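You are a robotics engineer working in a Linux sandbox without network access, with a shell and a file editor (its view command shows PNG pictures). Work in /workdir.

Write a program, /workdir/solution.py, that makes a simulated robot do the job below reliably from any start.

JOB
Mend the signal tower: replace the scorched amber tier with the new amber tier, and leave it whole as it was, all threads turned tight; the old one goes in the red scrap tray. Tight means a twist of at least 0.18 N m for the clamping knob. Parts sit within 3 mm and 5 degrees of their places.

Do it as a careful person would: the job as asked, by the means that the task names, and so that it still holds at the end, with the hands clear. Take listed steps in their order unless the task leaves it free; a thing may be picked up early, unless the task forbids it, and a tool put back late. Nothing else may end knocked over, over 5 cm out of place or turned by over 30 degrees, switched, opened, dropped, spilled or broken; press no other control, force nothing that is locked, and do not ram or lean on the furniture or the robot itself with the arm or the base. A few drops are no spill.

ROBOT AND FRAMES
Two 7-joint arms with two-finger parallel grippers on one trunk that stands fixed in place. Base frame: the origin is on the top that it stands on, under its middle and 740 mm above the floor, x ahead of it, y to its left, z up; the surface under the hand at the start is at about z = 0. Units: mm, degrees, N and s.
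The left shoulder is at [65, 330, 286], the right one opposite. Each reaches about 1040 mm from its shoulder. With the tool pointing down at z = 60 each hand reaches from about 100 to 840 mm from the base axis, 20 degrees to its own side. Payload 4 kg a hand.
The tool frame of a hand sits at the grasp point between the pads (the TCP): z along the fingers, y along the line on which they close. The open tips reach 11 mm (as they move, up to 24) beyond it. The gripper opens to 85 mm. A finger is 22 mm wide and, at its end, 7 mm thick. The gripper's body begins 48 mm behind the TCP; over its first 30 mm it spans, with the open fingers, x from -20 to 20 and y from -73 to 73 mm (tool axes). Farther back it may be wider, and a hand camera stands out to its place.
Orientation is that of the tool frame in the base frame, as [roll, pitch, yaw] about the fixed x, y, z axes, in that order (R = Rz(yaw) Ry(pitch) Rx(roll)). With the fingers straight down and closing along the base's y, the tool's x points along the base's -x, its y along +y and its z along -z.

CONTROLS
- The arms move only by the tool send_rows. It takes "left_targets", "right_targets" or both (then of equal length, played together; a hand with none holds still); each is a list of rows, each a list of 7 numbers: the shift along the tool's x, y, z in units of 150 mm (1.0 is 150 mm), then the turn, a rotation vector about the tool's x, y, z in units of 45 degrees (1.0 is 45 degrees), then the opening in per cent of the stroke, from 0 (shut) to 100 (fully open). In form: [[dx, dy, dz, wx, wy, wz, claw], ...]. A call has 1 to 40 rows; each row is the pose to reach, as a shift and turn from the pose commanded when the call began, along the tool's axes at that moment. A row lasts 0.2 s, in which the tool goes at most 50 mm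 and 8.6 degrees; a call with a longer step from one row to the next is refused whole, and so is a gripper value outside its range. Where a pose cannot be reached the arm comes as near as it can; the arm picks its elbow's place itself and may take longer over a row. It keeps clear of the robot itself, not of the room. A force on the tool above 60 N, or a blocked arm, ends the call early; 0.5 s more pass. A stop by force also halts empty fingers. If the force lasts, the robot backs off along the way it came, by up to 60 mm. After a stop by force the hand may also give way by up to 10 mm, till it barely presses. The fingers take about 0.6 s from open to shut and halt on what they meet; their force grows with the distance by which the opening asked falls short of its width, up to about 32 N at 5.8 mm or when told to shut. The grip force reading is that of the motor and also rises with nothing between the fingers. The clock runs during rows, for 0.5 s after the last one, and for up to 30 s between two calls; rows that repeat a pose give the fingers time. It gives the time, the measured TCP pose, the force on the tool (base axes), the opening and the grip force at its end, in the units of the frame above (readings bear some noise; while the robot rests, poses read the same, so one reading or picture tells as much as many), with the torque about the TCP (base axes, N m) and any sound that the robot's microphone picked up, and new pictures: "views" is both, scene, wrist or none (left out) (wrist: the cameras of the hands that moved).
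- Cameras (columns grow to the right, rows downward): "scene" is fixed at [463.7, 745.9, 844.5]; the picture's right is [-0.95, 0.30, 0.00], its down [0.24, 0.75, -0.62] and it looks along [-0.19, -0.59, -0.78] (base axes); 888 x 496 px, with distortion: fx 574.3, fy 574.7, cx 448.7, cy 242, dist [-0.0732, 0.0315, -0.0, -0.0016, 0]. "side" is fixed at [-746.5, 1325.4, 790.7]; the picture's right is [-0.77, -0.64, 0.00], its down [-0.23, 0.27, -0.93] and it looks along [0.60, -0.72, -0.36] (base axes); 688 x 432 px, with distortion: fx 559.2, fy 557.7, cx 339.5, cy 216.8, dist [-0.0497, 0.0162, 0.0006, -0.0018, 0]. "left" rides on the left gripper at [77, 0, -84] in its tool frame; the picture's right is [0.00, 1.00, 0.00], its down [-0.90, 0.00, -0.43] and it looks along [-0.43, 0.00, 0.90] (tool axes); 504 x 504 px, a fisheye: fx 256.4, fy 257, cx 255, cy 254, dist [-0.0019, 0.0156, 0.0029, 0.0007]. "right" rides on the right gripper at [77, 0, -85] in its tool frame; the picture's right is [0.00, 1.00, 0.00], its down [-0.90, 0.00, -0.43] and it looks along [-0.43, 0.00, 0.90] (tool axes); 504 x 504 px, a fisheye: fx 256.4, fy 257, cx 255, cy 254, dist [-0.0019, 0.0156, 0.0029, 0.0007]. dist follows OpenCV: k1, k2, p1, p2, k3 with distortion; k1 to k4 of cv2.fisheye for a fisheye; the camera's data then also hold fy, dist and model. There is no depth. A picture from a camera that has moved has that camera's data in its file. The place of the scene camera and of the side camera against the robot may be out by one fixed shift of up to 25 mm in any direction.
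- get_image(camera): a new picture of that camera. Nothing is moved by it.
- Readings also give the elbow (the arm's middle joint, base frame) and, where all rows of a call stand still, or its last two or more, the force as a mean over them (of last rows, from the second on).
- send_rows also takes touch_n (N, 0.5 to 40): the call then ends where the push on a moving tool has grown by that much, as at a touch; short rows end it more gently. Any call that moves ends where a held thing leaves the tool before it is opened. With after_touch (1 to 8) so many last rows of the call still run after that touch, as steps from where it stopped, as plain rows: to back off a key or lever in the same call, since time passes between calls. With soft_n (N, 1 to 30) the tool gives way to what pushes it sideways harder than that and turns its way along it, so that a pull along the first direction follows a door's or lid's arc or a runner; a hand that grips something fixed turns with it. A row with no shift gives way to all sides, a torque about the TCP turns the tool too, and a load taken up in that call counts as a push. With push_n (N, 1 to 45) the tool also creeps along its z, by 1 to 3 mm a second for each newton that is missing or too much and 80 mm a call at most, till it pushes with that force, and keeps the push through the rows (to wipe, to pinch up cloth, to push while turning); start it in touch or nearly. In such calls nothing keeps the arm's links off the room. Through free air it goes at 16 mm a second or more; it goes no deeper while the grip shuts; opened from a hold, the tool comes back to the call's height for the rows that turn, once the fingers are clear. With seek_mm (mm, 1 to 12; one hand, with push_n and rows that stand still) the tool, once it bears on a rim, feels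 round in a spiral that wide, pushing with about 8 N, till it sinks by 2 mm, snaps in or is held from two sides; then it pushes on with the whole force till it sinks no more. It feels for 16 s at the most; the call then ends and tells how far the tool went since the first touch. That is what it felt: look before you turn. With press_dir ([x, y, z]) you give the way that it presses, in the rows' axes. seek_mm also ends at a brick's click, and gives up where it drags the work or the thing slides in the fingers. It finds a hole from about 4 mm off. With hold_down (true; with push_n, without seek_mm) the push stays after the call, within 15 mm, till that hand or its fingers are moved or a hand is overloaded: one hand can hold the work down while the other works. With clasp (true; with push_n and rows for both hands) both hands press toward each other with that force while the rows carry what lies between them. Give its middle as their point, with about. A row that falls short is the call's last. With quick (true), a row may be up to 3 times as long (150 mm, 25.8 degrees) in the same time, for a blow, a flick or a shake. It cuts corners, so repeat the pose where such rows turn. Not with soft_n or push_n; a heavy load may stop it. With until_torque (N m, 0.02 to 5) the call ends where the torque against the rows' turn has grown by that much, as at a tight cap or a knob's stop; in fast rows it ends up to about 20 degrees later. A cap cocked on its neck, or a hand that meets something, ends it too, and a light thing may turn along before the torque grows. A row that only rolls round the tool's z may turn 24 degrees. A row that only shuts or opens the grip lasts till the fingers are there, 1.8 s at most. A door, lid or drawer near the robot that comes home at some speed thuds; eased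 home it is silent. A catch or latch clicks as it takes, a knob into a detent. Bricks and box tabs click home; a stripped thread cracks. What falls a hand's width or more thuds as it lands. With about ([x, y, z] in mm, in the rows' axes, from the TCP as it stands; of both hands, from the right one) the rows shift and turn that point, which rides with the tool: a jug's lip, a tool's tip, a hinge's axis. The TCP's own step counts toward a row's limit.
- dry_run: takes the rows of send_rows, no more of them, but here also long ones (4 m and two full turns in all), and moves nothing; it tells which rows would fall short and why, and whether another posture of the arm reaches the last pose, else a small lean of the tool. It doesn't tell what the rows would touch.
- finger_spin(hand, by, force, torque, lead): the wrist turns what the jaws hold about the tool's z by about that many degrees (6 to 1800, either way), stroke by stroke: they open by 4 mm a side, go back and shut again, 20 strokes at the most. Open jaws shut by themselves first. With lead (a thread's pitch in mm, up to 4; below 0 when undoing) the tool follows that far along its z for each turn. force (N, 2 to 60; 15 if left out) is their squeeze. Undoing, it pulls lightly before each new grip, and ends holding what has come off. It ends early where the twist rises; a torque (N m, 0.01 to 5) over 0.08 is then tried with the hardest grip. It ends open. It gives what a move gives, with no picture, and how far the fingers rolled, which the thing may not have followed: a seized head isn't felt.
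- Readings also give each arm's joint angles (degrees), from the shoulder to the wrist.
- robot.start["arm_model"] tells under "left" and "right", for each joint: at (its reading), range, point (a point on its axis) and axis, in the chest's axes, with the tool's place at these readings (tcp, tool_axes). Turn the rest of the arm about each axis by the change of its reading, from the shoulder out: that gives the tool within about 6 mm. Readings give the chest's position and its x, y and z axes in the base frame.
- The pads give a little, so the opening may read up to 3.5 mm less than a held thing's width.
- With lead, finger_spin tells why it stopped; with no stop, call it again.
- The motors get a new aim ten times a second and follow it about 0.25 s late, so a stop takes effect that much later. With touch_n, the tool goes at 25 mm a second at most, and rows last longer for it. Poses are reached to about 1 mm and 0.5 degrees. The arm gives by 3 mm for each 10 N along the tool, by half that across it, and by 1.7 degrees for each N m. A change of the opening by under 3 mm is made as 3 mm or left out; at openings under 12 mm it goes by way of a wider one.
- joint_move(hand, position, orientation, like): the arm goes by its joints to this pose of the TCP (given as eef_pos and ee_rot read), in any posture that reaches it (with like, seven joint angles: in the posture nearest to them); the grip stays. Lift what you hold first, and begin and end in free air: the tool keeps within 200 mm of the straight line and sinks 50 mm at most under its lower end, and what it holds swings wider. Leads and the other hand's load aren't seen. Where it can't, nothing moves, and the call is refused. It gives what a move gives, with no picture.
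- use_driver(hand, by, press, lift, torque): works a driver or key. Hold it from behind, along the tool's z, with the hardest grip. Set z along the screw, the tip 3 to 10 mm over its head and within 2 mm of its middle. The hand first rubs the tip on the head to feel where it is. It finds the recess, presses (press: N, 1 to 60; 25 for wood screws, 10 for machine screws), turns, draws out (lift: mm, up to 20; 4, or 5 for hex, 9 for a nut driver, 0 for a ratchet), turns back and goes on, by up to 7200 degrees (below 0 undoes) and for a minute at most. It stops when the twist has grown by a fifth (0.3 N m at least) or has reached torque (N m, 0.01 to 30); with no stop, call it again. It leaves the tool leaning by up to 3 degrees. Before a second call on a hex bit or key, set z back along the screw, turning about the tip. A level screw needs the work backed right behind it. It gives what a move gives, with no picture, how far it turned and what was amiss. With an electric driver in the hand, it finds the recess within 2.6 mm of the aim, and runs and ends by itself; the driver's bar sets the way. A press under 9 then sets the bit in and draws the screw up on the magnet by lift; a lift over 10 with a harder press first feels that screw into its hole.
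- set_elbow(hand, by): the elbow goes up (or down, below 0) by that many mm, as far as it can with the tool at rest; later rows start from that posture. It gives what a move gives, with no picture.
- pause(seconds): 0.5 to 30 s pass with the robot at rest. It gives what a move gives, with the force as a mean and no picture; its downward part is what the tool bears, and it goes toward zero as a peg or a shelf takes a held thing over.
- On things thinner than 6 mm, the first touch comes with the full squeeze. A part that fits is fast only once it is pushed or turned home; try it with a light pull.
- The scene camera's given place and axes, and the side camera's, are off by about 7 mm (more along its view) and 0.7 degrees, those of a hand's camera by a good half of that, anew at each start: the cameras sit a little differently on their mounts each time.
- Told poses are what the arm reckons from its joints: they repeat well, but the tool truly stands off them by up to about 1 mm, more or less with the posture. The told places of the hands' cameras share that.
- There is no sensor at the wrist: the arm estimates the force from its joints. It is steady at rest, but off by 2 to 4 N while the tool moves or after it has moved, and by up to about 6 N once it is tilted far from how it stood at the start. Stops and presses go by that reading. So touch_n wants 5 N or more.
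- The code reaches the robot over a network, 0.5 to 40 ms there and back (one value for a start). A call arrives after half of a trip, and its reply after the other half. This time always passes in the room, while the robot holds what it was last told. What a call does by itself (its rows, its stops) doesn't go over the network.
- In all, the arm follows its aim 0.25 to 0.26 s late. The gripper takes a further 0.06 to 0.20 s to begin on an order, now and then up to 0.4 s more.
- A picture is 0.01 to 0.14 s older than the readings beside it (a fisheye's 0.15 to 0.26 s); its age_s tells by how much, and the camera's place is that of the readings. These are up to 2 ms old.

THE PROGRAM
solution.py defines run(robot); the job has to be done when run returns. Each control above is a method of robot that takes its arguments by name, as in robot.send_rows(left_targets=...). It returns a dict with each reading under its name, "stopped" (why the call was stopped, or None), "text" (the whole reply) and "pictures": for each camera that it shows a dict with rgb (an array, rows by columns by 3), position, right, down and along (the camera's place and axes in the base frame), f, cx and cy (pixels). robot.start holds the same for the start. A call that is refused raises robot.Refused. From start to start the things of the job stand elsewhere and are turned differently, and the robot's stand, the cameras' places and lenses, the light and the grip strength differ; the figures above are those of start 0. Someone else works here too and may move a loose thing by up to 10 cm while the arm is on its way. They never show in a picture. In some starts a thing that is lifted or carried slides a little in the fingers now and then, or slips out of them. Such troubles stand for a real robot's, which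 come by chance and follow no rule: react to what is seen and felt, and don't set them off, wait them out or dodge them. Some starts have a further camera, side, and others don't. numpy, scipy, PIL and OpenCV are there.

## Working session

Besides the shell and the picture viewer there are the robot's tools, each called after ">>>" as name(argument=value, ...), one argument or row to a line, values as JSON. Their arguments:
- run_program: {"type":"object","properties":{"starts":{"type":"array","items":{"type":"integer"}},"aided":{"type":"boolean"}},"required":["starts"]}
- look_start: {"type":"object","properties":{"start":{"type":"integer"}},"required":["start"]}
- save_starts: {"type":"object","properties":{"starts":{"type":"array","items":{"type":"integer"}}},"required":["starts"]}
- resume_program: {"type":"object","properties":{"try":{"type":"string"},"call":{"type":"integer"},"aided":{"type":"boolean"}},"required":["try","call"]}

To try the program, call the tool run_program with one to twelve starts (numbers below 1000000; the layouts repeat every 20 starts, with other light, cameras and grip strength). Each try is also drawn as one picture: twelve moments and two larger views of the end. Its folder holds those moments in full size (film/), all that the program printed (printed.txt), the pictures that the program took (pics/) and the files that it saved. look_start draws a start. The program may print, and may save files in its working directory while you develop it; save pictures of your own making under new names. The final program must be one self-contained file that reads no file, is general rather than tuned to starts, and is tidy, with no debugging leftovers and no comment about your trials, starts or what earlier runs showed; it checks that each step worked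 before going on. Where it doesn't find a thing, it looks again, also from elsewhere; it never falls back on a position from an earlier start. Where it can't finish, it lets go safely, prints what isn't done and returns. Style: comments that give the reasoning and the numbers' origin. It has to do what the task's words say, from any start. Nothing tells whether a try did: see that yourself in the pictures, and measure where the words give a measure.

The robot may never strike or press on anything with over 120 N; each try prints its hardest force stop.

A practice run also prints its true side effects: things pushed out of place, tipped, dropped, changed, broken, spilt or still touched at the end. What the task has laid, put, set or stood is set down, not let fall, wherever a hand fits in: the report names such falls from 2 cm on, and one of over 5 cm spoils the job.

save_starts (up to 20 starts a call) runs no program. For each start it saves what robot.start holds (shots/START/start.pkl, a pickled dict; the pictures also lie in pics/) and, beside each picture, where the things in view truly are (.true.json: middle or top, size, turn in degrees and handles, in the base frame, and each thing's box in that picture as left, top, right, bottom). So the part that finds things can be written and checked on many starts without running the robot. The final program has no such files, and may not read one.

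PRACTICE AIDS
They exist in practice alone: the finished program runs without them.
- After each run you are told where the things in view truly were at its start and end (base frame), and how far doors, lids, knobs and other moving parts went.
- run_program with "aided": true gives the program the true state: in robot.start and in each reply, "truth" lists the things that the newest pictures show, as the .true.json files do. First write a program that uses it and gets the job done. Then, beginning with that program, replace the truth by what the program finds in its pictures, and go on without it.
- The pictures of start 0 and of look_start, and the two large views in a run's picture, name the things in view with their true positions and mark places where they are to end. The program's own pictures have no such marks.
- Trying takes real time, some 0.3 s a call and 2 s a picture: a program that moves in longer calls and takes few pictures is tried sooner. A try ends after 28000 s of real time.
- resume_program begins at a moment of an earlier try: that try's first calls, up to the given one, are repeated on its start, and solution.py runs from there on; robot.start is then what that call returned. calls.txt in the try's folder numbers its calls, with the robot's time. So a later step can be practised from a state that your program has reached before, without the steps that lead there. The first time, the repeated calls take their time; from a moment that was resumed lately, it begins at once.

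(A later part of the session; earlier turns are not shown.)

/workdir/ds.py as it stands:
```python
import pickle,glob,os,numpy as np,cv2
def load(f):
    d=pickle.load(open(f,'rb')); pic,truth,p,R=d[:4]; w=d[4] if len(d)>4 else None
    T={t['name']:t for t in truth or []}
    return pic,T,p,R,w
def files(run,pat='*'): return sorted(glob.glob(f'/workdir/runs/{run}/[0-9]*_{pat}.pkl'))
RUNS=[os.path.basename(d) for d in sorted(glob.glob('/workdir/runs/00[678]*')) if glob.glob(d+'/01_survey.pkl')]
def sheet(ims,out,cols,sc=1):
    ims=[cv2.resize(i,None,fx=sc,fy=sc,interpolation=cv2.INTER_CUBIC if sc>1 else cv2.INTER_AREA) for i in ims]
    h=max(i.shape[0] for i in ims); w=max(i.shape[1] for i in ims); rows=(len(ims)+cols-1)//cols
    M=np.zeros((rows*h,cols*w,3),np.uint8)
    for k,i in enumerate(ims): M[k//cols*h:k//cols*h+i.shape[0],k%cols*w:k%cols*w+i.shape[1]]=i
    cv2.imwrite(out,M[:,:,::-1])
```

```bash
cd /workdir; cat sol.py | sed -n 480,1000p
```

```text
# ---------------------------------------------------------------- the job

class Job:
    def __init__(self, robot):
        self.robot = robot
        self.hand = Hand(robot, 'left')
        # Over the amber tier's seat the rod stands too high for the gripper's
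        # body, so those tiers are gripped with the hand leaning out of its way.
        # At 42 degrees the camera then looks straight down on them.
        self.knob = Part('clamping knob', KNOB, 'black', seat=160, hold=27)
        self.buzzer = Part('buzzer', BUZZER, 'grey', seat=144, hold=22.5)
        self.red = Part('red tier', TIER, 'red', seat=108, hold=27)
        self.old = Part('scorched amber tier', TIER, 'amber', seat=72, hold=25, lean=42)
        self.new = Part('new amber tier', TIER, 'amber', seat=72, hold=25, lean=42)
        self.parts = [self.knob, self.buzzer, self.red, self.old, self.new]
        self.mount = np.zeros(6)    # how the hand camera truly sits against its told pose
        self.sightings = []         # of the tower's top, to work out the mount and the rod's place
        self.rod = None
        self.tray = None
        self.bare = np.zeros(CELLS.shape[:2], bool)
        self.tight = False

    # ------------------------------------------------------------ looking

    def look(self):
        # Pictures are up to 0.26 s old, so the arm has to have settled.
        self.hand.note(self.robot.pause(seconds=0.5))
        return View(self.robot.get_image(camera='left')['pictures']['left'], self.hand, self.mount)

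    def look_from(self, place, yaw=HOME_YAW, lean=0.0):
        self.hand.travel(place, yaw, lean)
        return self.look()

    def lookouts(self):
        for place in LOOKOUTS:
            if self.hand.reaches(at(place, HIGH), HOME_YAW, 0):
                yield self.look_from(at(place, HIGH))

    def find_tower(self):
        """Find the knob on the buzzer at the same place in two views. The
        leaflet's drawings of them lie at other heights, so they part between views."""
        views, found = [], []
        feet = around(at((350, 250), self.knob.seat), 250, 350, 0, 3)
        for view in self.lookouts():
            views.append(view)
            scores = (view.likeness(KNOB, feet)
                      + view.likeness(BUZZER, feet + (self.buzzer.seat - self.knob.seat) * UP))
            fresh = []
            for _ in range(6):
                best = scores.argmax()
                if view.has_colour(self.knob, feet[best]):
                    fresh.append((scores[best], feet[best]))
                scores[apart(feet, feet[best]) < 20] = -2
            pairs = [(a + b, *(p + q) / 2) for a, p in found for b, q in fresh if apart(p, q) < 12]
            if pairs and max(pairs)[0] > 2 * (KNOB.least_likeness + BUZZER.least_likeness):
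                self.rod = at(max(pairs)[1:], 0)
                return views
            found += fresh
        raise Unfinished('the tower was not found')

    def calibrate(self, view, part, foot):
        """Add a sighting of a seated part, and solve for the camera's mount and
        the rod's place so that all sightings meet at the parts' known heights."""
        top = foot + part.shape.height * UP
        self.sightings.append((view.told_eye, view.told_axes, (top - view.eye) @ view.axes,
                               part.seat + part.shape.height))

        def misfits(x):
            errors = [x[:3] / 5, x[3:6] / 0.6]      # how far such a camera's mount tends to be off
            for eye, axes, local, height in self.sightings:
                error = x[:3] + turn(x[3:6]) @ local - (at(x[6:], height) - eye) @ axes
                distance, ray = np.linalg.norm(local), unit(local)
                along = error @ ray
                # Bearings are as good as the arm's readings; range comes from size and is worse.
                errors += [(error - along * ray) / (0.3 + 0.002 * distance), [along / (distance / 110) ** 2]]
            return np.concatenate(errors)

        x = least_squares(misfits, np.r_[self.mount, self.rod[:2]], loss='soft_l1', f_scale=2).x
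        self.mount, self.rod = x[:6], at(x[6:], 0)
        view.set_mount(self.mount)

    def survey(self):
        """Find tower, tray and new tier, calibrate the camera and map the bare table."""
        views = self.find_tower()
        # Views from three sides fix the camera's offset across the tool, and
        # the two shifted ones give the parallax for its offset along the view.
        for shift, yaw in ((0, -90), (80, -180), (-80, -180), (0, -270), (0, -200)):
            view = self.look_from(at(self.rod + [0, shift, 0], CARRY), yaw)
            foot = view.match(self.knob, around(at(self.rod, self.knob.seat), 16, 16, 16, 2), ANY_WAY)
            if foot is not None:
                self.calibrate(view, self.knob, foot)
            views.append(view)
        if len(self.sightings) < 3:
            raise Unfinished('the knob was not seen well enough to grip it')
        for part in (self.knob, self.buzzer, self.red, self.old):
            part.foot = at(self.rod, part.seat)

        for view in views:
            view.set_mount(self.mount)
            self.map_table(view)
        more = self.lookouts()
        while self.tray is None or self.new.foot is None:
            view = views.pop() if views else next(more, None)
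            if view is None:
                raise Unfinished('the new tier was not found' if self.tray else 'the scrap tray was not found')
            self.map_table(view)
            self.tray = self.tray or Tray.seen_in(view)
            if self.new.foot is None:
                self.new.foot = self.on_table(view, self.new, self.rod, 450)
        # They stand on bare table; heights() puts them in wherever they are.
        self.bare |= (apart(CELLS, self.new.foot) < 65) | (self.tray.outside(CELLS) < 35)

    def map_table(self, view):
        """The largest stretch without edges in a view is bare table."""
        rough, seen = view.sample(view.rough, CELLS)
        smooth = (seen & (rough < 0.02)).astype(np.uint8)
        count, labels = cv2.connectedComponents(smooth, connectivity=4)
        near = labels[(labels > 0) & (apart(CELLS, self.rod) < 250)]
        if len(near):
            self.bare |= labels == np.bincount(near).argmax()
        self.bare |= apart(CELLS, self.rod) < PLATE_RADIUS + 15

    def clutter(self):
        """For each cell, how deep it lies in what is not known to be bare table."""
        return CELL * cv2.distanceTransform((~self.bare).astype(np.uint8), cv2.DIST_L2, 3)

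    def loose(self, besides=None):
        """The parts that are known to stand off the tower."""
        return [part for part in self.parts if part is not besides and part is not self.hand.load
                and part.foot is not None and not self.is_on_rod(part)]

    def is_on_rod(self, part):
        return apart(part.foot, self.rod) < 10

    def on_rod(self, view, part):
        """The part's foot if it is the top of the tower; a knob may stand 6 mm up its thread."""
        play = 3 * (part is self.knob)
        return view.match(part, around(at(self.rod, part.seat + play), 3, 3, play, 1), ANY_WAY)

    def on_table(self, view, part, middle, reach):
        """The part's foot if it stands within reach of that place."""
        feet = around(at(middle, 0), reach, reach, 0, 3 if reach > 20 else 1.5)
        cell = np.rint((feet - CELLS[0, 0])[:, :2] / CELL).astype(int)
        cell = np.clip(cell, 0, np.array(self.bare.shape) - 1)
        # Leave out the leaflet with its drawings of the parts, the tower, the
        # other parts, and what is seen too much from the side to be sure of.
        keep = ((self.clutter()[cell[:, 0], cell[:, 1]] < 40) & (apart(feet, self.rod) > 50)
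                & (apart(feet, middle) <= reach) & (unit(view.eye - feet)[:, 2] > 0.6))
        for other in self.loose(besides=part):
            keep &= apart(feet, other.foot) > 38
        feet = feet[keep]
        if self.tray:
            feet[self.tray.outside(feet) < 0, 2] = TRAY_FLOOR
        return view.match(part, feet, LEVEL)

    def take_stock(self, view):
        """Follow whatever has been moved; what this view hides is taken to be where it was."""
        self.tray = Tray.seen_in(view) or self.tray
        for part in self.loose():
            foot = self.on_table(view, part, part.foot, 120)
            if foot is not None:
                part.foot = foot

    def find(self, part):
        """See where the part is now: first where it should be, then from elsewhere."""
        def views():
            if self.is_on_rod(part):
                yield self.look_from(at(self.rod, CARRY), HOME_YAW, part.lean), 450
            else:
                yield self.look_from(at(part.foot, CARRY), *self.plan_grip(part, part.foot)), 130
            for yaw in (HOME_YAW, HOME_YAW - 150):
                yield self.look_from(at(self.rod, CARRY + 40), yaw), 450
            for view in self.lookouts():
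                yield view, 450

        self.hand.opening = 85
        for view, reach in views():
            self.tray = Tray.seen_in(view) or self.tray
            foot = self.on_rod(view, part) if apart(view.tool, self.rod) < 20 else None
            if foot is None:
                foot = self.on_table(view, part, part.foot, reach)
            elif part is not self.knob:
                self.calibrate(view, part, foot)
            if foot is not None:
                part.foot = foot
                return
        raise Unfinished(f'the {part.name} was not found standing anywhere')

    def in_hand(self, view=None):
        """The held part's foot. It may have slid down or sideways in the fingers."""
        view, part = view or self.look(), self.hand.load
        across = np.cross(view.tool_axes[:, 1], UP)
        shifts = around(np.zeros(3), 12, 1.5, 16.5, 1.5) @ [across, view.tool_axes[:, 1], UP]
        feet = view.tool - (part.hold + 10) * UP + shifts
        return view.fit(part.shape, feet[view.likeness(part.shape, feet).argmax()], ANY_WAY)[0]

    # ------------------------------------------------------------ planning

    def heights(self, besides):
        """How high things stand on each cell. Unknown things are taken to rise
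        steeply from their edges: the leaflet leans back, and cables are thin."""
        heights = np.minimum(3 * self.clutter(), 300)
        heights[apart(CELLS, self.rod) < PLATE_RADIUS] = 10
        heights[apart(CELLS, self.rod) < 36] = ROD_TIP
        heights[np.abs(self.tray.outside(CELLS) + TRAY_WALL / 2) < TRAY_WALL] = TRAY_RIM
        for part in self.loose(besides):
            heights[apart(CELLS, part.foot) < part.shape.radius + 2] = part.foot[2] + part.shape.height
        return heights

    def plan_grip(self, part, foot, leans=None):
        """The yaw and lean that keep the hand clearest of everything round a
        part at this foot. Leaning helps where an upright hand is out of reach."""
        place = foot + part.hold * UP
        heights = self.heights(part)
        near = (heights > 0) & (apart(CELLS, place) < 330)
        cells, heights = CELLS[near], heights[near]
        balls = hand_spheres(2 * part.shape.radius + 20)
        # The last joint's range allows most of one turn, counted from the arm's bearing.
        yaws = [yaw for yaw in range(-450, 90, 10) if -345 < yaw - bearing(place) < -5]
        for lean in leans or [part.lean] + [30] * (part.lean == 0):
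            def merit(yaw):
                middles = place + balls[:, :3] @ attitude(yaw, lean).T
                gaps = np.hypot(apart(middles[:, None], cells), np.maximum(middles[:, 2:] - heights, 0))
                return min((gaps - balls[:, 3:]).min(), 20) - abs(yaw - HOME_YAW) / 30

            for yaw in sorted(yaws, key=merit, reverse=True):
                if self.hand.reaches(place, yaw, lean):
                    return yaw, lean
        raise OutOfReach('no grip is in reach')

    def room(self, besides):
        """For each cell, the distance to the nearest thing on the table."""
        free = (self.heights(besides) == 0) & (self.tray.outside(CELLS) > 0)
        return CELL * cv2.distanceTransform(free.astype(np.uint8), cv2.DIST_L2, 3)

    def free_spot(self, part):
        """A spot near the tower with room for the open hand (75 mm to each side)."""
        room, span = self.room(part), apart(CELLS, SHOULDER)
        merit = np.minimum(room, 75) - 0.15 * apart(CELLS, self.rod) + 0.1 * np.minimum(span, 350)
        # An upright hand gets down to the table only from 290 mm off the shoulder.
        merit[(room < 40) | (span < 300) | (span > 600)] = -np.inf
        if merit.max() == -np.inf:
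            raise Unfinished('there is no room to put the parts down')
        return CELLS.reshape(-1, 3)[merit.argmax()].copy()

    # ------------------------------------------------------------ handling

    def take(self, part):
        """Grip the part where it was found and lift it to carrying height."""
        hand = self.hand
        hand.opening = 2 * part.shape.radius + 20
        if self.is_on_rod(part):
            self.reach_tower(part)
        else:
            self.reach_table(part)
        if part is self.knob and self.is_on_rod(part):
            self.unscrew()
        hand.load = part
        hand.grip(0)
        if hand.width > 2 * part.shape.radius + 3:
            hand.release()
            raise Trouble('the fingers met something else')
        # Gently at first: a part that is caught on something must not be torn off.
        if hand.go(hand.place + 12 * UP, step=4, touch_n=15):
            hand.release()
            raise Trouble('it does not come away')
        hand.rise()

    def reach_tower(self, part):
        hand = self.hand
        height = part.seat + part.hold
        hand.travel(at(self.rod, CARRY), HOME_YAW - 110 * (part is self.knob), part.lean)
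        hand.go(at(self.rod, min(height + 40, CARRY)), step=25)
        if hand.go(at(self.rod, height), step=5, touch_n=10):
            raise Trouble('the fingers met something on the way down')
        view = self.look()
        foot = self.on_rod(view, part)
        if foot is not None and (part is not self.knob or foot[2] < part.seat + 3):
            self.calibrate(view, part, foot)
        hand.go(at(self.rod, height))

    def reach_table(self, part):
        """Close in on a loose part, looking at each stage whether it is still there."""
        hand = self.hand
        yaw, lean = self.plan_grip(part, part.foot)
        hold = part.hold if lean == part.lean else max(part.hold, 25)    # a leaning fingertip dips lower
        hand.travel(at(part.foot, CARRY), yaw, lean)
        for above, slack in ((60, 10), (0, 4)):
            for _ in range(4):
                options = dict(step=25) if above else dict(step=5, touch_n=10)
                if hand.go(part.foot + (hold + above) * UP, **options):
                    raise Trouble('the fingers met something on the way down')
                foot = self.on_table(self.look(), part, part.foot, 18)
                if foot is None:
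                    raise Trouble('it is no longer where it was')
                moved, part.foot = apart(foot, part.foot), foot
                if moved > slack:
                    raise Trouble('it has moved')
                if moved < 1.5:
                    break

    def unscrew(self):
        # The thread has a 1 mm pitch and about six turns; one call makes two.
        self.tight = False
        for _ in range(8):
            stopped = self.hand.spin(by=-1800, force=25, torque=0.6, lead=-1)
            if self.hand.width < 2 * KNOB.radius + 4:   # it ends shut only on what has come off
                return
            if stopped:
                raise Trouble(stopped)
        raise Unfinished('the knob does not come off its thread')

    def lower(self, foot, level):
        """Lower the held part until it bears on something, and give its foot then."""
        self.hand.go(self.hand.place + (level - 5 - foot[2]) * UP, step=5, touch_n=8)
        return self.in_hand()

    def set_down(self, spot):
        """Stand the held part on a spot, letting go only once it bears on the surface."""
        hand, part = self.hand, self.hand.load
        part.foot = spot
        hand.travel(at(spot, CARRY), *self.plan_grip(part, spot, [hand.lean]))
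        view = self.look()
        self.take_stock(view)
        if any(apart(other.foot, spot) < other.shape.radius + 45 for other in self.loose()):
            raise Trouble('something has been put on its spot')
        # Go fast only to a height that clears any part, and the tray's rim.
        hand.go(hand.place + (at(spot, 55) - self.in_hand(view)), step=25)
        foot = self.lower(self.in_hand(), spot[2])
        if foot[2] > spot[2] + 5:
            raise Trouble('something is under it')
        part.foot = at(foot, spot[2])
        hand.release()

    def park(self, part):
        self.set_down(self.free_spot(part))

    def scrap(self, part):
        self.take_stock(self.look_from(at(self.rod, CARRY), HOME_YAW, self.hand.lean))
        self.set_down(at(self.tray.middle, TRAY_FLOOR))

    def aims(self):
        """Bring the held part's bore over the rod, 10 mm above its tip, and give
        its foot. A bore finds the rod from 2 mm off, so further tries feel round it by that much."""
        hand, part = self.hand, self.hand.load
        part.foot = at(self.rod, part.seat)
        hand.travel(at(self.rod, CARRY), HOME_YAW, hand.lean)
        for offset in [np.zeros(3)] * 2 + list(2 * ring(5)):
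            aim = at(self.rod + offset, ROD_TIP + 10)
            for _ in range(4):
                foot = self.in_hand()
                if apart(foot, aim) < 0.6 and abs(foot[2] - aim[2]) < 3:
                    break
                hand.go(hand.place + aim - foot, step=15)
            yield aim
            hand.go(hand.place + 12 * UP, step=10)
        raise Trouble('it does not go onto the rod')

    def stack(self, part):
        for foot in self.aims():
            foot = self.lower(foot, part.seat)
            if part.seat + 3 < foot[2] < ROD_TIP - 3:   # on the rod, so it only stuck on the way
                foot = self.lower(foot, part.seat)
            if foot[2] < part.seat + 3:
                return self.hand.release()
            if foot[2] < ROD_TIP - 3:
                raise Trouble('it sticks on the rod')

    def screw_on(self, knob):
        hand = self.hand
        if abs(hand.lean) > 5:      # it can be spun only in an upright hand
            return self.park(knob)
        for foot in self.aims():
            self.lower(foot, knob.seat)
            # Before the jaws open for the next stroke, the thread has to hold
            # the knob: turn it in under a light push, and try it with a pull.
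            hand.go(hand.place, HOME_YAW - 220, push_n=5)
            if hand.go(hand.place + 7 * UP, step=1.5, touch_n=12):
                break
            hand.go(hand.place + 5 * UP, HOME_YAW)
        hand.go(hand.place - 1 * UP)
        hand.load = None
        turned = 0
        for _ in range(6):
            stopped = hand.spin(by=1800, force=20, torque=TIGHT, lead=1)
            turned += hand.reply['fingers rolled']
            if stopped:
                # Over five turns are left; a twist that comes much sooner is a crossed thread.
                self.tight = 'twist' in stopped and turned > 4 * 360
                break
        hand.release()

    # ------------------------------------------------------------ the steps

    def is_parked(self, part):
        return not self.is_on_rod(part) and self.tray.outside(part.foot) > 0

    def is_scrapped(self, part):
        return self.tray.outside(part.foot) < -part.shape.radius

    def is_seated(self, part):
        return self.is_on_rod(part) and part.foot[2] < part.seat + 5

    def is_tight(self, knob):
        return self.tight and self.is_seated(knob)

    def move(self, part, put, arrived):
        """Take the part and put it, until it is seen to have arrived."""
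        for attempt in range(TRIES + 1):
            try:
                if not self.hand.load:
                    self.find(part)
                    if arrived(part):
                        return
                if attempt < TRIES:
                    if not self.hand.load:
                        self.take(part)
                    put(part)
            except (Trouble, self.robot.Refused) as trouble:
                print(f'{part.name}: {trouble}')
                self.recover(isinstance(trouble, (OutOfReach, self.robot.Refused)))
        raise Unfinished(f'the {part.name} did not get to its place')

    def recover(self, straighten):
        try:
            self.hand.rise()
            if straighten:
                self.hand.straighten(self.rod)
        except (Trouble, self.robot.Refused) as trouble:
            print(f'on the way up: {trouble}')

    def prepare(self):
        """Take the right hand out of the left one's way, and go to look."""
        right = Hand(self.robot, 'right')
        right.go((420, -200, 460), -30)
        right.go((330, -520, 450), -70)
        self.hand.note(right.reply)
        self.hand.straighten(LOOKOUTS[0])
        self.survey()

    def withdraw(self):
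        """Set down what is still held, and take the hand up and clear."""
        for _ in range(3):
            try:
                if self.hand.load:
                    self.park(self.hand.load)
                return self.hand.rise(HIGH - 50)
            except (Trouble, Unfinished, self.robot.Refused) as trouble:
                print(f'while withdrawing: {trouble}')
                self.recover(True)


def run(robot):
    job = Job(robot)
    steps = [('take the knob off', job.knob, job.park, job.is_parked),
             ('take the buzzer off', job.buzzer, job.park, job.is_parked),
             ('take the red tier off', job.red, job.park, job.is_parked),
             ('put the scorched tier into the tray', job.old, job.scrap, job.is_scrapped),
             ('put the new amber tier on', job.new, job.stack, job.is_seated),
             ('put the red tier back', job.red, job.stack, job.is_seated),
             ('put the buzzer back', job.buzzer, job.stack, job.is_seated),
             ('screw the knob tight', job.knob, job.screw_on, job.is_tight)]
    try:
        job.prepare()
        while steps:
            job.move(*steps[0][1:])
            steps.pop(0)
        print('The tower is mended, and the scorched tier is in the tray.')
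    except (Unfinished, Trouble, robot.Refused) as reason:
        print(f'Stopped: {reason}. Not done: ' + '; '.join(step[0] for step in steps) + '.')
    job.withdraw()
```

```bash
cd /workdir; cat dev.py; cat dv.py
```

```text
# ======================= dev hooks =======================
import pickle, builtins, time, traceback
LOG = open('log.txt', 'w')
def print(*a): builtins.print(*a, file=LOG, flush=True)
np.set_printoptions(precision=1, suppress=True, linewidth=200)
TR = {}; ST = dict(n=0, job=None)
TN = {'new amber tier': 'amber tier'}
def tf(part):
    t = TR.get(TN.get(part.name, part.name))
    if not t: return None, None
    return np.array([*t['centre'][:2], t['centre'][2] - t['size'][2] / 2]), t['tilt']
def cmp(part, foot):
    f, tilt = tf(part)
    if f is None: return f'{foot}'
    return f'{foot} err {None if foot is None else foot - f}' + (f' TILT {tilt}' if tilt > 1 else '') + (f' true {f}' if foot is None else '')
def wrap(cls, name, after=None, before=None):
    old = getattr(cls, name)
    def new(self, *a, **k):
        if before: before(self, *a, **k)
        r = old(self, *a, **k)
        if after: after(self, r, *a, **k)
        return r
    setattr(cls, name, new)
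def now(j): return f"[{j.hand.reply['time']:.0f}s #{ST['n']}]"
def _look(j, v):
    ST['n'] += 1; r = ST['img']
    for t in r.get('truth') or []: TR[t['name']] = t
    import inspect
    tag = inspect.stack()[2].function; tag = inspect.stack()[3].function if tag in ('look_from', 'in_hand') else tag
    if tag == 'new': tag = inspect.stack()[4].function
    pickle.dump((r['pictures']['left'], r.get('truth'), j.hand.place, j.hand.axes, j.hand.width, j.mount, j.hand.load and j.hand.load.name), open(f"{ST['n']:03d}_{tag}.pkl", 'wb'))
wrap(Job, 'look', _look)
wrap(Job, 'find_tower', lambda j, r: print(now(j), 'tower', j.rod, len(r)))
wrap(Job, 'calibrate', lambda j, r, v, p, f: print('   cal', p.name[:6], cmp(p, f), 'mount', np.round(j.mount, 2).tolist(), 'rod', j.rod[:2]))
def _survey(j, r):
    print(now(j), 'survey tray', j.tray.middle, j.tray.angle, 'new', cmp(j.new, j.new.foot))
    cv2.imwrite('map.png', cv2.resize(np.clip(255 - 3 * j.heights(None) - 40 * (j.heights(None) > 0), 0, 255).astype(np.uint8)[::-1, ::-1], None, fx=2, fy=2, interpolation=0))
wrap(Job, 'survey', _survey)
wrap(Job, 'find', lambda j, r, p: print(now(j), 'found', p.name, cmp(p, p.foot)))
wrap(Job, 'plan_grip', lambda j, r, p, f, *a: print('   plan', p.name[:6], f, r))
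wrap(Job, 'in_hand', lambda j, r, *a: print('   hand', now(j), cmp(j.hand.load, r), 'rel', r - j.hand.place, 'w', j.hand.width))
wrap(Job, 'take', lambda j, r, p: print(now(j), 'took', p.name, j.hand.width, j.hand.reply['left_joint angles']))
wrap(Job, 'take_stock', lambda j, r, v: print('   stock', j.tray.middle[:2], [(p.name[:6], cmp(p, p.foot)) for p in j.loose() if tf(p)[0] is not None and apart(tf(p)[0], p.foot) > 3]))
wrap(Hand, 'spin', lambda h, r, **k: print('   spin', h.reply['time'], h.place, h.width, h.reply.get('fingers rolled'), r, h.yaw))
def _go(h, r, place, *a, **k):
    if r or 'push_n' in k: print('   go', k, 'to', place, 'at', h.place, 'F', h.reply['left_contact_force'], 'T', h.reply['left_torque'], (h.reply['stopped'] or '')[:50])
wrap(Hand, 'go', _go)
class Proxy:
    def __init__(s, robot): s._r = robot
    def __getattr__(s, k): return getattr(s._r, k)
    def get_image(s, **k):
        ST['img'] = s._r.get_image(**k); return ST['img']
_run = run
def run(robot):
    for t in robot.start.get('truth') or []: TR[t['name']] = t
    t0 = time.process_time()
    try: _run(Proxy(robot))
    except Exception: print(traceback.format_exc()); builtins.print('CRASH')
    print('cpu', time.process_time() - t0)
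    L = open('log.txt').read().split('\n')
    builtins.print('\n'.join(l[:150] for l in L if l and not l.startswith((' ', '[', 'cpu')))[-600:])
from sol import *
from ds import sheet
import pickle,glob,os
np.set_printoptions(precision=2,suppress=True,linewidth=170)
class H:
    def __init__(s,p,R,w): s.place,s.axes,s.width=p,R,w; s.load=None
class Rb: start={}
def tfoot(t): return np.array([*t['centre'][:2],t['centre'][2]-t['size'][2]/2])
def get(run,n):
    f=glob.glob(f'/workdir/runs/{run}/{n:03d}_*.pkl')[0] if isinstance(n,int) else n
    pic,tr,p,R,w,m,load=pickle.load(open(f,'rb'))
    v=View(pic,H(p,R,w),m); v.raw=pic['rgb']; v.load=load; v.tag=os.path.basename(f)[4:-4]
    return v,{t['name']:t for t in tr or []}
def draw(v,shape,foot,size=470,gamma=0.8):
    px,ac,rise,seen=v.outline(shape,foot); c=px.mean(0).astype(int); half=int(np.abs(px-c).max()+12); sc=size/(2*half)
    M=np.array([[sc,0,-(c[0]-half)*sc],[0,sc,-(c[1]-half)*sc]],float)
    im=cv2.warpAffine((255*(v.raw/255)**gamma).astype(np.uint8),M,(size,size),flags=cv2.INTER_CUBIC)
    for p in px[seen]: cv2.circle(im,tuple(np.rint(M@[*p,1]).astype(int).tolist()),1,(0,255,0),-1)
    _,fd,_,w=v.edges(shape,foot,2)
    for p in fd[w>0.3]: cv2.circle(im,tuple(np.rint(M@[*p,1]).astype(int).tolist()),1,(255,0,255),-1)
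    return im
J=Job(Rb()); PN={'clamping knob':J.knob,'buzzer':J.buzzer,'red tier':J.red,'amber tier':J.new,'scorched amber tier':J.old}
```

```bash
cd /workdir; for r in runs/011_*; do echo "== $r"; grep -n -E "TILT|^[a-z].*: " $r/log.txt | cut -c1-170; grep spin $r/log.txt | tail -4 | cut -c1-120; done
```

```text
== runs/011_start10016
   spin 270.9 [364.8 230.1 199.4] 31.4 -720.0 it has come off its thread and is still held -40.09965093290907
   spin 577.8 [364.9 230.4 189.7] 47.4 850.0 None -440.206981682075
   spin 638.5 [364.9 230.1 188.1] 47.4 720.0 None -440.7052361126872
   spin 690.3 [365.4 229.6 186.9] 47.4 398.0 the twist at the wrist rose to the torque asked for -252.51728017165397
== runs/011_start11017
16:   hand [280s #10] [415.5 144.  193.9] err [ 0.5 -2.  -1.6] TILT 2 rel [ -0.   -1.6 -31. ] w 31.9
17:   hand [284s #11] [415.1 144.6  55.5] err [ 0.1 -1.4 -1. ] TILT 2 rel [ -0.3  -1.8 -31.2] w 31.9
19:   hand [288s #12] [415.3 144.9  -0.6] err [ 0.3 -1.1 -1.1] TILT 2 rel [ -0.   -1.1 -30.7] w 31.9
63:   hand [410s #36] [365.1 277.8 199.1] err [ 0.1 -1.2  0.1] TILT 3 rel [  0.   -2.  -26.4] w 54.0
64:   hand [412s #37] [364.8 278.  175.8] err [ 0.8 -3.  -1.2] TILT 8 rel [  0.2  -4.2 -27.9] w 54.0
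65:   hand [414s #38] [365.5 279.2 176.9] err [ 0.5 -2.8 -1.1] TILT 8 rel [  0.   -4.  -27.9] w 54.0
67:   hand [416s #39] [365.8 279.6 166.8] err [-0.2 -2.4 -1.2] TILT 7 rel [ -0.1  -3.6 -27.7] w 54.0
68:   hand [419s #40] [365.9 279.1 178.5] err [-0.1 -2.9 -0.5] TILT 8 rel [  0.3  -4.  -27.8] w 54.0
69:   hand [420s #41] [365.  280.2 177.5] err [ 0.  -2.8 -0.5] TILT 7 rel [  0.   -3.8 -27.7] w 54.0
70:   hand [422s #42] [364.2 279.3 177. ] err [ 0.2 -2.7 -1. ] TILT 7 rel [  0.   -3.8 -28.2] w 54.0
71:   hand [424s #43] [365.9 279.2 177.2] err [-0.1 -2.8 -0.8] TILT 7 rel [  0.2  -3.9 -27.6] w 54.0
73:   hand [428s #44] [364.7 280.1 166.8] err [ 0.7 -2.9 -1.2] TILT 7 rel [  0.3  -4.  -27.8] w 54.0
74:   hand [430s #45] [364.8 279.8 178.9] err [-0.2 -3.2 -1.1] TILT 8 rel [ -0.1  -4.  -27.8] w 54.0
75:   hand [432s #46] [366.8 279.1 177. ] err [-0.2 -2.9 -1. ] TILT 7 rel [ -0.2  -4.  -27.8] w 54.0
77:   hand [434s #47] [366.8 279.6 166.6] err [-0.2 -2.4 -1.4] TILT 7 rel [ -0.2  -3.8 -28. ] w 54.0
78:   hand [436s #48] [367.1 279.4 178.7] err [ 0.1 -2.6 -0.3] TILT 8 rel [  0.   -3.7 -27.5] w 54.0
79:   hand [438s #49] [365.5 281.4 176.8] err [ 0.5 -2.6 -1.2] TILT 7 rel [  0.1  -4.  -28. ] w 54.0
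81:   hand [441s #50] [365.3 281.8 166.9] err [ 0.3 -2.2 -1.1] TILT 7 rel [  0.1  -3.7 -28. ] w 54.0
82:   hand [443s #51] [365.3 281.4 178.6] err [ 0.3 -2.6 -1.4] TILT 7 rel [ -0.   -4.  -27.7] w 54.0
83:   hand [445s #52] [363.2 280.8 177.6] err [ 0.2 -3.2 -0.4] TILT 7 rel [  0.1  -4.  -27.6] w 54.0
85:   hand [447s #53] [363.6 281.  166.9] err [ 0.6 -3.  -1.1] TILT 7 rel [  0.3  -3.8 -27.7] w 54.0
86:   hand [449s #54] [363.4 281.1 178.9] err [ 0.4 -2.9 -1.1] TILT 8 rel [  0.   -4.  -27.6] w 54.0
87:   hand [451s #55] [363.6 278.2 176.8] err [-0.4 -2.8 -1.2] TILT 7 rel [ -0.   -3.7 -27.8] w 54.0
89:   hand [454s #56] [364.8 276.9 147.1] err [-0.2 -2.1 -0.9] TILT 7 rel [  0.   -3.3 -27.5] w 54.0
91:   hand [457s #57] [364.6 277.4 146.3] err [ 0.6 -1.6 -0.7] TILT 5 rel [  0.1  -3.  -27.4] w 54.0
92:new amber tier: it sticks on the rod
93:   hand [460s #58] [365.5 276.8 198.1] err [ 0.5 -2.2 -0.9] TILT 6 rel [  0.4  -3.4 -27.2] w 54.0
94:   hand [462s #59] [364.6 278.7 177.1] err [-0.4 -2.3 -0.9] TILT 6 rel [ -0.2  -3.2 -27.1] w 54.0
95:   hand [464s #60] [365.7 279.3 176.8] err [ 0.7 -2.7 -1.2] TILT 6 rel [  0.3  -3.4 -27.3] w 54.0
96:   hand [466s #61] [364.8 280.1 177.4] err [-0.2 -1.9 -0.6] TILT 6 rel [  0.   -3.3 -27.3] w 54.0
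98:   hand [469s #62] [365.3 279.5 166.8] err [ 0.3 -2.5 -0.2] TILT 6 rel [ -0.   -3.1 -27.3] w 54.0
99:   hand [471s #63] [365.3 279.4 178.2] err [ 0.3 -2.6 -0.8] TILT 6 rel [  0.2  -3.2 -27.4] w 54.0
101:   hand [474s #64] [365.2 280.  167. ] err [ 0.2 -2.  -0. ] TILT 6 rel [  0.2  -3.  -27.2] w 54.0
102:   hand [476s #65] [365.1 279.8 178.6] err [ 0.1 -2.2 -0.4] TILT 6 rel [ -0.1  -3.2 -27.2] w 54.0
103:   hand [478s #66] [366.7 279.2 177. ] err [-0.3 -1.8 -1. ] TILT 6 rel [ -0.   -2.7 -26.9] w 54.0
105:   hand [480s #67] [367.  279.3 166.9] err [ 0.  -1.7 -0.1] TILT 6 rel [  0.2  -2.8 -27.1] w 54.0
106:   hand [482s #68] [366.6 279.1 178.8] err [-0.4 -1.9 -0.2] TILT 6 rel [ -0.3  -3.1 -27.2] w 54.0
107:   hand [484s #69] [365.7 281.1 176.7] err [-0.3 -1.9 -0.3] TILT 6 rel [ -0.3  -3.1 -27.4] w 54.0
109:   hand [487s #70] [365.6 281.7 166.7] err [-0.4 -2.3 -1.3] TILT 5 rel [  0.   -2.9 -27.4] w 54.0
110:   hand [489s #71] [365.6 281.6 178.6] err [-0.4 -2.4 -0.4] TILT 5 rel [ -0.2  -3.  -27.1] w 54.0
111:   hand [491s #72] [363.6 281.1 177.3] err [ 0.6 -1.9 -0.7] TILT 5 rel [  0.1  -2.9 -27.3] w 54.0
113:   hand [493s #73] [363.7 281.1 166.9] err [ 0.7 -1.9 -1.1] TILT 5 rel [  0.1  -3.  -27.1] w 54.0
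114:   hand [495s #74] [363.9 280.9 178.8] err [-0.1 -2.1 -0.2] TILT 5 rel [  0.2  -3.  -27.3] w 54.0
115:   hand [497s #75] [362.8 278.3 177.2] err [-0.2 -1.7 -0.8] TILT 5 rel [ -0.1  -2.8 -26.8] w 54.0
116:   hand [499s #76] [363.4 278.8 177. ] err [ 0.4 -2.2 -1. ] TILT 5 rel [ -0.1  -3.1 -27. ] w 54.0
   spin 273.6 [365.8 280.9 200.4] 31.9 -720.0 it has come off its thread and is still held -29.49965093450405
   spin 669.6 [365.1 280.5 189.7] 47.1 760.0 None -349.6006981267386
   spin 733.5 [364.9 280.5 187.9] 47.1 800.0 None -429.79947639670524
   spin 785.0 [364.9 280.5 187.1] 47.1 399.0 the twist at the wrist rose to the torque asked for -250.00209446741013
== runs/011_start12019
   spin 271.9 [365.2 179.6 201.2] 32.0 -720.0 it has come off its thread and is still held -40.498952802980575
   spin 588.8 [365.1 178.8 191.1] 47.2 850.0 None -440.2036653570456
   spin 648.4 [365.1 179.6 188.9] 47.2 720.0 None -440.6001745330138
   spin 700.2 [364.6 180.7 188.7] 47.2 398.0 the twist at the wrist rose to the torque asked for -258.50087265443585
== runs/011_start20000
95:   hand [505s #59] [366.3 228.7 196.6] err [ 0.3 -0.3 -0.9] TILT 2 rel [  0.4  -1.  -28.1] w 31.6
96:   hand [507s #60] [365.6 230.7 177.7] err [ 0.6 -0.3 -0.8] TILT 2 rel [  0.2  -0.7 -28. ] w 31.6
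97:   hand [509s #61] [365.6 230.7 176.5] err [ 0.6 -0.3 -1. ] TILT 2 rel [  0.1  -0.5 -27.9] w 31.6
98:   hand [511s #62] [365.9 229.2 177.8] err [-0.1  0.2 -0.7] TILT 2 rel [  0.3  -0.2 -27.6] w 31.6
   spin 269.7 [364.8 230.1 199.3] 31.6 -720.0 it has come off its thread and is still held -39.1020944674101
   spin 583.8 [365.6 230.  189.7] 46.7 770.0 None -360.0052361126872
   spin 646.5 [365.4 229.9 189.3] 45.9 800.0 None -440.3047127550526
   spin 698.1 [365.3 230.2 189.5] 45.9 398.0 the twist at the wrist rose to the torque asked for -251.2076803299284
== runs/011_start20101
   spin 272.1 [364.8 230.6 198.4] 31.5 -720.0 it has come off its thread and is still held -40.194414628808985
   spin 589.7 [365.5 230.3 189.1] 47.2 850.0 None -439.99895280298057
   spin 649.6 [364.8 230.4 187.9] 47.2 720.0 None -440.2036653570456
   spin 701.4 [364.8 230.4 187.9] 47.2 398.0 the twist at the wrist rose to the torque asked for -250.3181539491789
== runs/011_start20202
17:   hand [279s #11] [414.7  45.4  55.2] err [ 0.7 -1.6 -1.3] TILT 2 rel [  0.8  -0.5 -31.4] w 32.0
61:new amber tier: it is no longer where it was
   spin 269.5 [364.7 180.1 200.6] 32.0 -720.0 it has come off its thread and is still held -39.40052360329472
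   spin 595.8 [365.3 179.2 189.4] 47.1 850.0 None -439.5994764030852
   spin 655.0 [364.9 179.7 188.2] 47.1 720.0 None -439.4001745330138
   spin 714.4 [365.  179.3 187.8] 47.1 398.0 the twist at the wrist rose to the torque asked for -254.49825468581213
== runs/011_start20303
   spin 276.2 [364.8 280.7 198.7] 31.4 -180.0 it has come off its thread and is still held -29.501047197019435
   spin 589.4 [365.5 280.5 190.3] 47.4 760.0 None -349.90000000000003
   spin 653.7 [365.9 281.4 187.7] 47.4 800.0 None -430.29947639670524
   spin 706.7 [365.1 280.4 186.9] 45.9 398.0 the twist at the wrist rose to the torque asked for -250.59790558044176
== runs/011_start20404
16:   hand [273s #10] [401.2  39.3 193. ] err [ 0.2  0.3 -1.5] TILT 2 rel [  0.6  -0.3 -31.5] w 31.7
82:buzzer: it is no longer where it was
   spin 267.0 [363.5 180.4 201.9] 31.7 -720.0 it has come off its thread and is still held -39.69947640308519
   spin 595.9 [364.7 180.5 190.7] 47.3 850.0 None -440.0984290752656
   spin 655.3 [365.  180.7 190.6] 47.3 720.0 None -440.1015708035039
   spin 706.8 [364.5 180.3 190.4] 47.3 398.0 the twist at the wrist rose to the torque asked for -255.6020943653287
== runs/011_start4009
   spin 268.7 [363.4 180.7 200.9] 32.0 -720.0 it has come off its thread and is still held -40.70069813311852
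   spin 591.0 [364.1 179.9 190. ] 47.2 850.0 None -439.2
   spin 651.6 [365.3 178.7 188.1] 47.2 720.0 None -438.9994764030852
   spin 704.6 [364.2 180.3 187. ] 47.2 398.0 the twist at the wrist rose to the torque asked for -259.39965093450405
== runs/011_start6011
95:   hand [512s #59] [366.  180.4 196.4] err [-0.   0.4 -1.1] TILT 2 rel [  0.5  -0.1 -27.8] w 31.7
96:   hand [514s #60] [366.4 181.3 177.8] err [ 0.4  0.3 -0.7] TILT 2 rel [  0.2   0.4 -27.5] w 31.7
97:   hand [516s #61] [366.  180.1 176.6] err [ 0.   0.1 -0.9] TILT 2 rel [  0.6  -0.  -27.6] w 31.7
   spin 271.1 [364.9 180.7 198.9] 31.7 -720.0 it has come off its thread and is still held 29.20261804837282
   spin 588.4 [365.6 179.9 190.3] 47.3 770.0 None -360.19790553258986
   spin 650.6 [365.6 181.  188.3] 47.3 800.0 None -441.09912734556417
   spin 701.9 [365.1 181.  187.2] 47.3 398.0 the twist at the wrist rose to the torque asked for -249.89947640308523
== runs/011_start8014
16:   hand [277s #10] [324.3  89.3 196.9] err [ 0.3 -0.7 -0.6] TILT 2 rel [ -0.   -0.7 -28.3] w 32.0
19:   hand [285s #12] [326.4  90.6  -0.3] err [ 0.4 -1.4 -0.8] TILT 2 rel [ -0.1  -0.7 -28.4] w 32.0
   spin 271.1 [364.8 229.9 199. ] 32.0 -720.0 it has come off its thread and is still held -30.198952764699555
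   spin 589.5 [364.9 230.  190.4] 47.2 850.0 None -440.3987782093543
   spin 650.3 [364.9 229.6 189.7] 47.2 720.0 None -440.6994763967053
   spin 703.6 [364.7 230.1 190. ] 47.2 405.0 the twist at the wrist rose to the torque asked for -259.1979055804418
== runs/011_start9015
20:clamping knob: something is under it
103:   hand [524s #63] [364.4 179.  197.2] err [-0.6 -0.  -0.3] TILT 2 rel [  0.4   0.2 -26.9] w 32.0
   spin 270.5 [365.  181.1 202.7] 32.0 -720.0 it has come off its thread and is still held 29.79895276469958
   spin 600.6 [365.  180.8 190.7] 46.8 770.0 None -359.707854527919
   spin 663.9 [365.5 180.1 188. ] 46.8 800.0 None -439.8041887816913
   spin 715.2 [364.8 181.3 187.9] 46.8 398.0 the twist at the wrist rose to the torque asked for -250.71256591106737
```

```bash
cd /workdir; grep -n -B22 -A22 "sticks" runs/011_start11017/log.txt | cut -c1-200; ls runs/011_start11017 | grep -v pkl; grep -c dry_run runs/011_start11017/calls.txt
```

```text
70-   hand [422s #42] [364.2 279.3 177. ] err [ 0.2 -2.7 -1. ] TILT 7 rel [  0.   -3.8 -28.2] w 54.0
71-   hand [424s #43] [365.9 279.2 177.2] err [-0.1 -2.8 -0.8] TILT 7 rel [  0.2  -3.9 -27.6] w 54.0
72-   go {'step': 5, 'touch_n': 8} to [365.1 283.5  94.6] at [364.3 284.3 194.7] F [-0.3, 0.3, 2.3] T [-0.14, -0.06, 0.08] stopped in row 4 (left hand): the force on the too
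73-   hand [428s #44] [364.7 280.1 166.8] err [ 0.7 -2.9 -1.2] TILT 7 rel [  0.3  -4.  -27.8] w 54.0
74-   hand [430s #45] [364.8 279.8 178.9] err [-0.2 -3.2 -1.1] TILT 8 rel [ -0.1  -4.  -27.8] w 54.0
75-   hand [432s #46] [366.8 279.1 177. ] err [-0.2 -2.9 -1. ] TILT 7 rel [ -0.2  -4.  -27.8] w 54.0
76-   go {'step': 5, 'touch_n': 8} to [367.  283.1  94.8] at [366.9 283.4 194.6] F [1.0, 0.4, 2.0] T [-0.13, 0.1, 0.14] stopped in row 4 (left hand): the force on the too
77-   hand [434s #47] [366.8 279.6 166.6] err [-0.2 -2.4 -1.4] TILT 7 rel [ -0.2  -3.8 -28. ] w 54.0
78-   hand [436s #48] [367.1 279.4 178.7] err [ 0.1 -2.6 -0.3] TILT 8 rel [  0.   -3.7 -27.5] w 54.0
79-   hand [438s #49] [365.5 281.4 176.8] err [ 0.5 -2.6 -1.2] TILT 7 rel [  0.1  -4.  -28. ] w 54.0
80-   go {'step': 5, 'touch_n': 8} to [365.4 285.4  94.8] at [365.1 285.5 194.9] F [-0.5, -0.4, 2.4] T [-0.13, 0.09, 0.11] stopped in row 4 (left hand): the force on the too
81-   hand [441s #50] [365.3 281.8 166.9] err [ 0.3 -2.2 -1.1] TILT 7 rel [  0.1  -3.7 -28. ] w 54.0
82-   hand [443s #51] [365.3 281.4 178.6] err [ 0.3 -2.6 -1.4] TILT 7 rel [ -0.   -4.  -27.7] w 54.0
83-   hand [445s #52] [363.2 280.8 177.6] err [ 0.2 -3.2 -0.4] TILT 7 rel [  0.1  -4.  -27.6] w 54.0
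84-   go {'step': 5, 'touch_n': 8} to [363.1 284.8  95.2] at [363.4 284.8 194.6] F [0.6, 0.4, 2.6] T [-0.16, 0.03, 0.13] stopped in row 4 (left hand): the force on the too
85-   hand [447s #53] [363.6 281.  166.9] err [ 0.6 -3.  -1.1] TILT 7 rel [  0.3  -3.8 -27.7] w 54.0
86-   hand [449s #54] [363.4 281.1 178.9] err [ 0.4 -2.9 -1.1] TILT 8 rel [  0.   -4.  -27.6] w 54.0
87-   hand [451s #55] [363.6 278.2 176.8] err [-0.4 -2.8 -1.2] TILT 7 rel [ -0.   -3.7 -27.8] w 54.0
88-   go {'step': 5, 'touch_n': 8} to [363.6 281.9  94.6] at [364.8 280.2 174.4] F [2.9, -1.3, -1.2] T [-0.33, 0.1, 0.16] stopped in row 8 (left hand): the force on the too
89-   hand [454s #56] [364.8 276.9 147.1] err [-0.2 -2.1 -0.9] TILT 7 rel [  0.   -3.3 -27.5] w 54.0
90-   go {'step': 5, 'touch_n': 8} to [364.8 280.2  94.5] at [364.5 280.4 173.7] F [1.9, -1.1, -0.6] T [-0.14, 0.06, -0.04] stopped in row 3 (left hand): the force on the too
91-   hand [457s #57] [364.6 277.4 146.3] err [ 0.6 -1.6 -0.7] TILT 5 rel [  0.1  -3.  -27.4] w 54.0
92:new amber tier: it sticks on the rod
93-   hand [460s #58] [365.5 276.8 198.1] err [ 0.5 -2.2 -0.9] TILT 6 rel [  0.4  -3.4 -27.2] w 54.0
94-   hand [462s #59] [364.6 278.7 177.1] err [-0.4 -2.3 -0.9] TILT 6 rel [ -0.2  -3.2 -27.1] w 54.0
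95-   hand [464s #60] [365.7 279.3 176.8] err [ 0.7 -2.7 -1.2] TILT 6 rel [  0.3  -3.4 -27.3] w 54.0
96-   hand [466s #61] [364.8 280.1 177.4] err [-0.2 -1.9 -0.6] TILT 6 rel [  0.   -3.3 -27.3] w 54.0
97-   go {'step': 5, 'touch_n': 8} to [365.5 282.7  94.9] at [364.4 283.5 194. ] F [0.7, 0.6, 2.3] T [-0.24, 0.2, 0.2] stopped in row 4 (left hand): the force on the too
98-   hand [469s #62] [365.3 279.5 166.8] err [ 0.3 -2.5 -0.2] TILT 6 rel [ -0.   -3.1 -27.3] w 54.0
99-   hand [471s #63] [365.3 279.4 178.2] err [ 0.3 -2.6 -0.8] TILT 6 rel [  0.2  -3.2 -27.4] w 54.0
100-   go {'step': 5, 'touch_n': 8} to [365.1 282.6  95.6] at [364.9 283.  194.1] F [0.3, -0.1, 2.4] T [-0.18, 0.05, 0.26] stopped in row 4 (left hand): the force on the too
101-   hand [474s #64] [365.2 280.  167. ] err [ 0.2 -2.  -0. ] TILT 6 rel [  0.2  -3.  -27.2] w 54.0
102-   hand [476s #65] [365.1 279.8 178.6] err [ 0.1 -2.2 -0.4] TILT 6 rel [ -0.1  -3.2 -27.2] w 54.0
103-   hand [478s #66] [366.7 279.2 177. ] err [-0.3 -1.8 -1. ] TILT 6 rel [ -0.   -2.7 -26.9] w 54.0
104-   go {'step': 5, 'touch_n': 8} to [366.7 281.9  93.9] at [366.8 282.1 193.9] F [1.1, 0.1, 4.1] T [-0.31, 0.16, 0.29] stopped in row 4 (left hand): the force on the too
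105-   hand [480s #67] [367.  279.3 166.9] err [ 0.  -1.7 -0.1] TILT 6 rel [  0.2  -2.8 -27.1] w 54.0
106-   hand [482s #68] [366.6 279.1 178.8] err [-0.4 -1.9 -0.2] TILT 6 rel [ -0.3  -3.1 -27.2] w 54.0
107-   hand [484s #69] [365.7 281.1 176.7] err [-0.3 -1.9 -0.3] TILT 6 rel [ -0.3  -3.1 -27.4] w 54.0
108-   go {'step': 5, 'touch_n': 8} to [366.  284.2  94.1] at [365.5 284.6 194.1] F [-0.2, 0.7, 3.5] T [-0.28, 0.14, 0.16] stopped in row 4 (left hand): the force on the too
109-   hand [487s #70] [365.6 281.7 166.7] err [-0.4 -2.3 -1.3] TILT 5 rel [  0.   -2.9 -27.4] w 54.0
110-   hand [489s #71] [365.6 281.6 178.6] err [-0.4 -2.4 -0.4] TILT 5 rel [ -0.2  -3.  -27.1] w 54.0
111-   hand [491s #72] [363.6 281.1 177.3] err [ 0.6 -1.9 -0.7] TILT 5 rel [  0.1  -2.9 -27.3] w 54.0
112-   go {'step': 5, 'touch_n': 8} to [363.5 284.   94.6] at [363.5 284.  194. ] F [-0.5, 0.2, 1.5] T [-0.09, 0.03, 0.06] stopped in row 4 (left hand): the force on the too
113-   hand [493s #73] [363.7 281.1 166.9] err [ 0.7 -1.9 -1.1] TILT 5 rel [  0.1  -3.  -27.1] w 54.0
114-   hand [495s #74] [363.9 280.9 178.8] err [-0.1 -2.1 -0.2] TILT 5 rel [  0.2  -3.  -27.3] w 54.0
calls.txt
film
film.png
log.txt
map.png
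pics
printed.txt
solution.py
27
```

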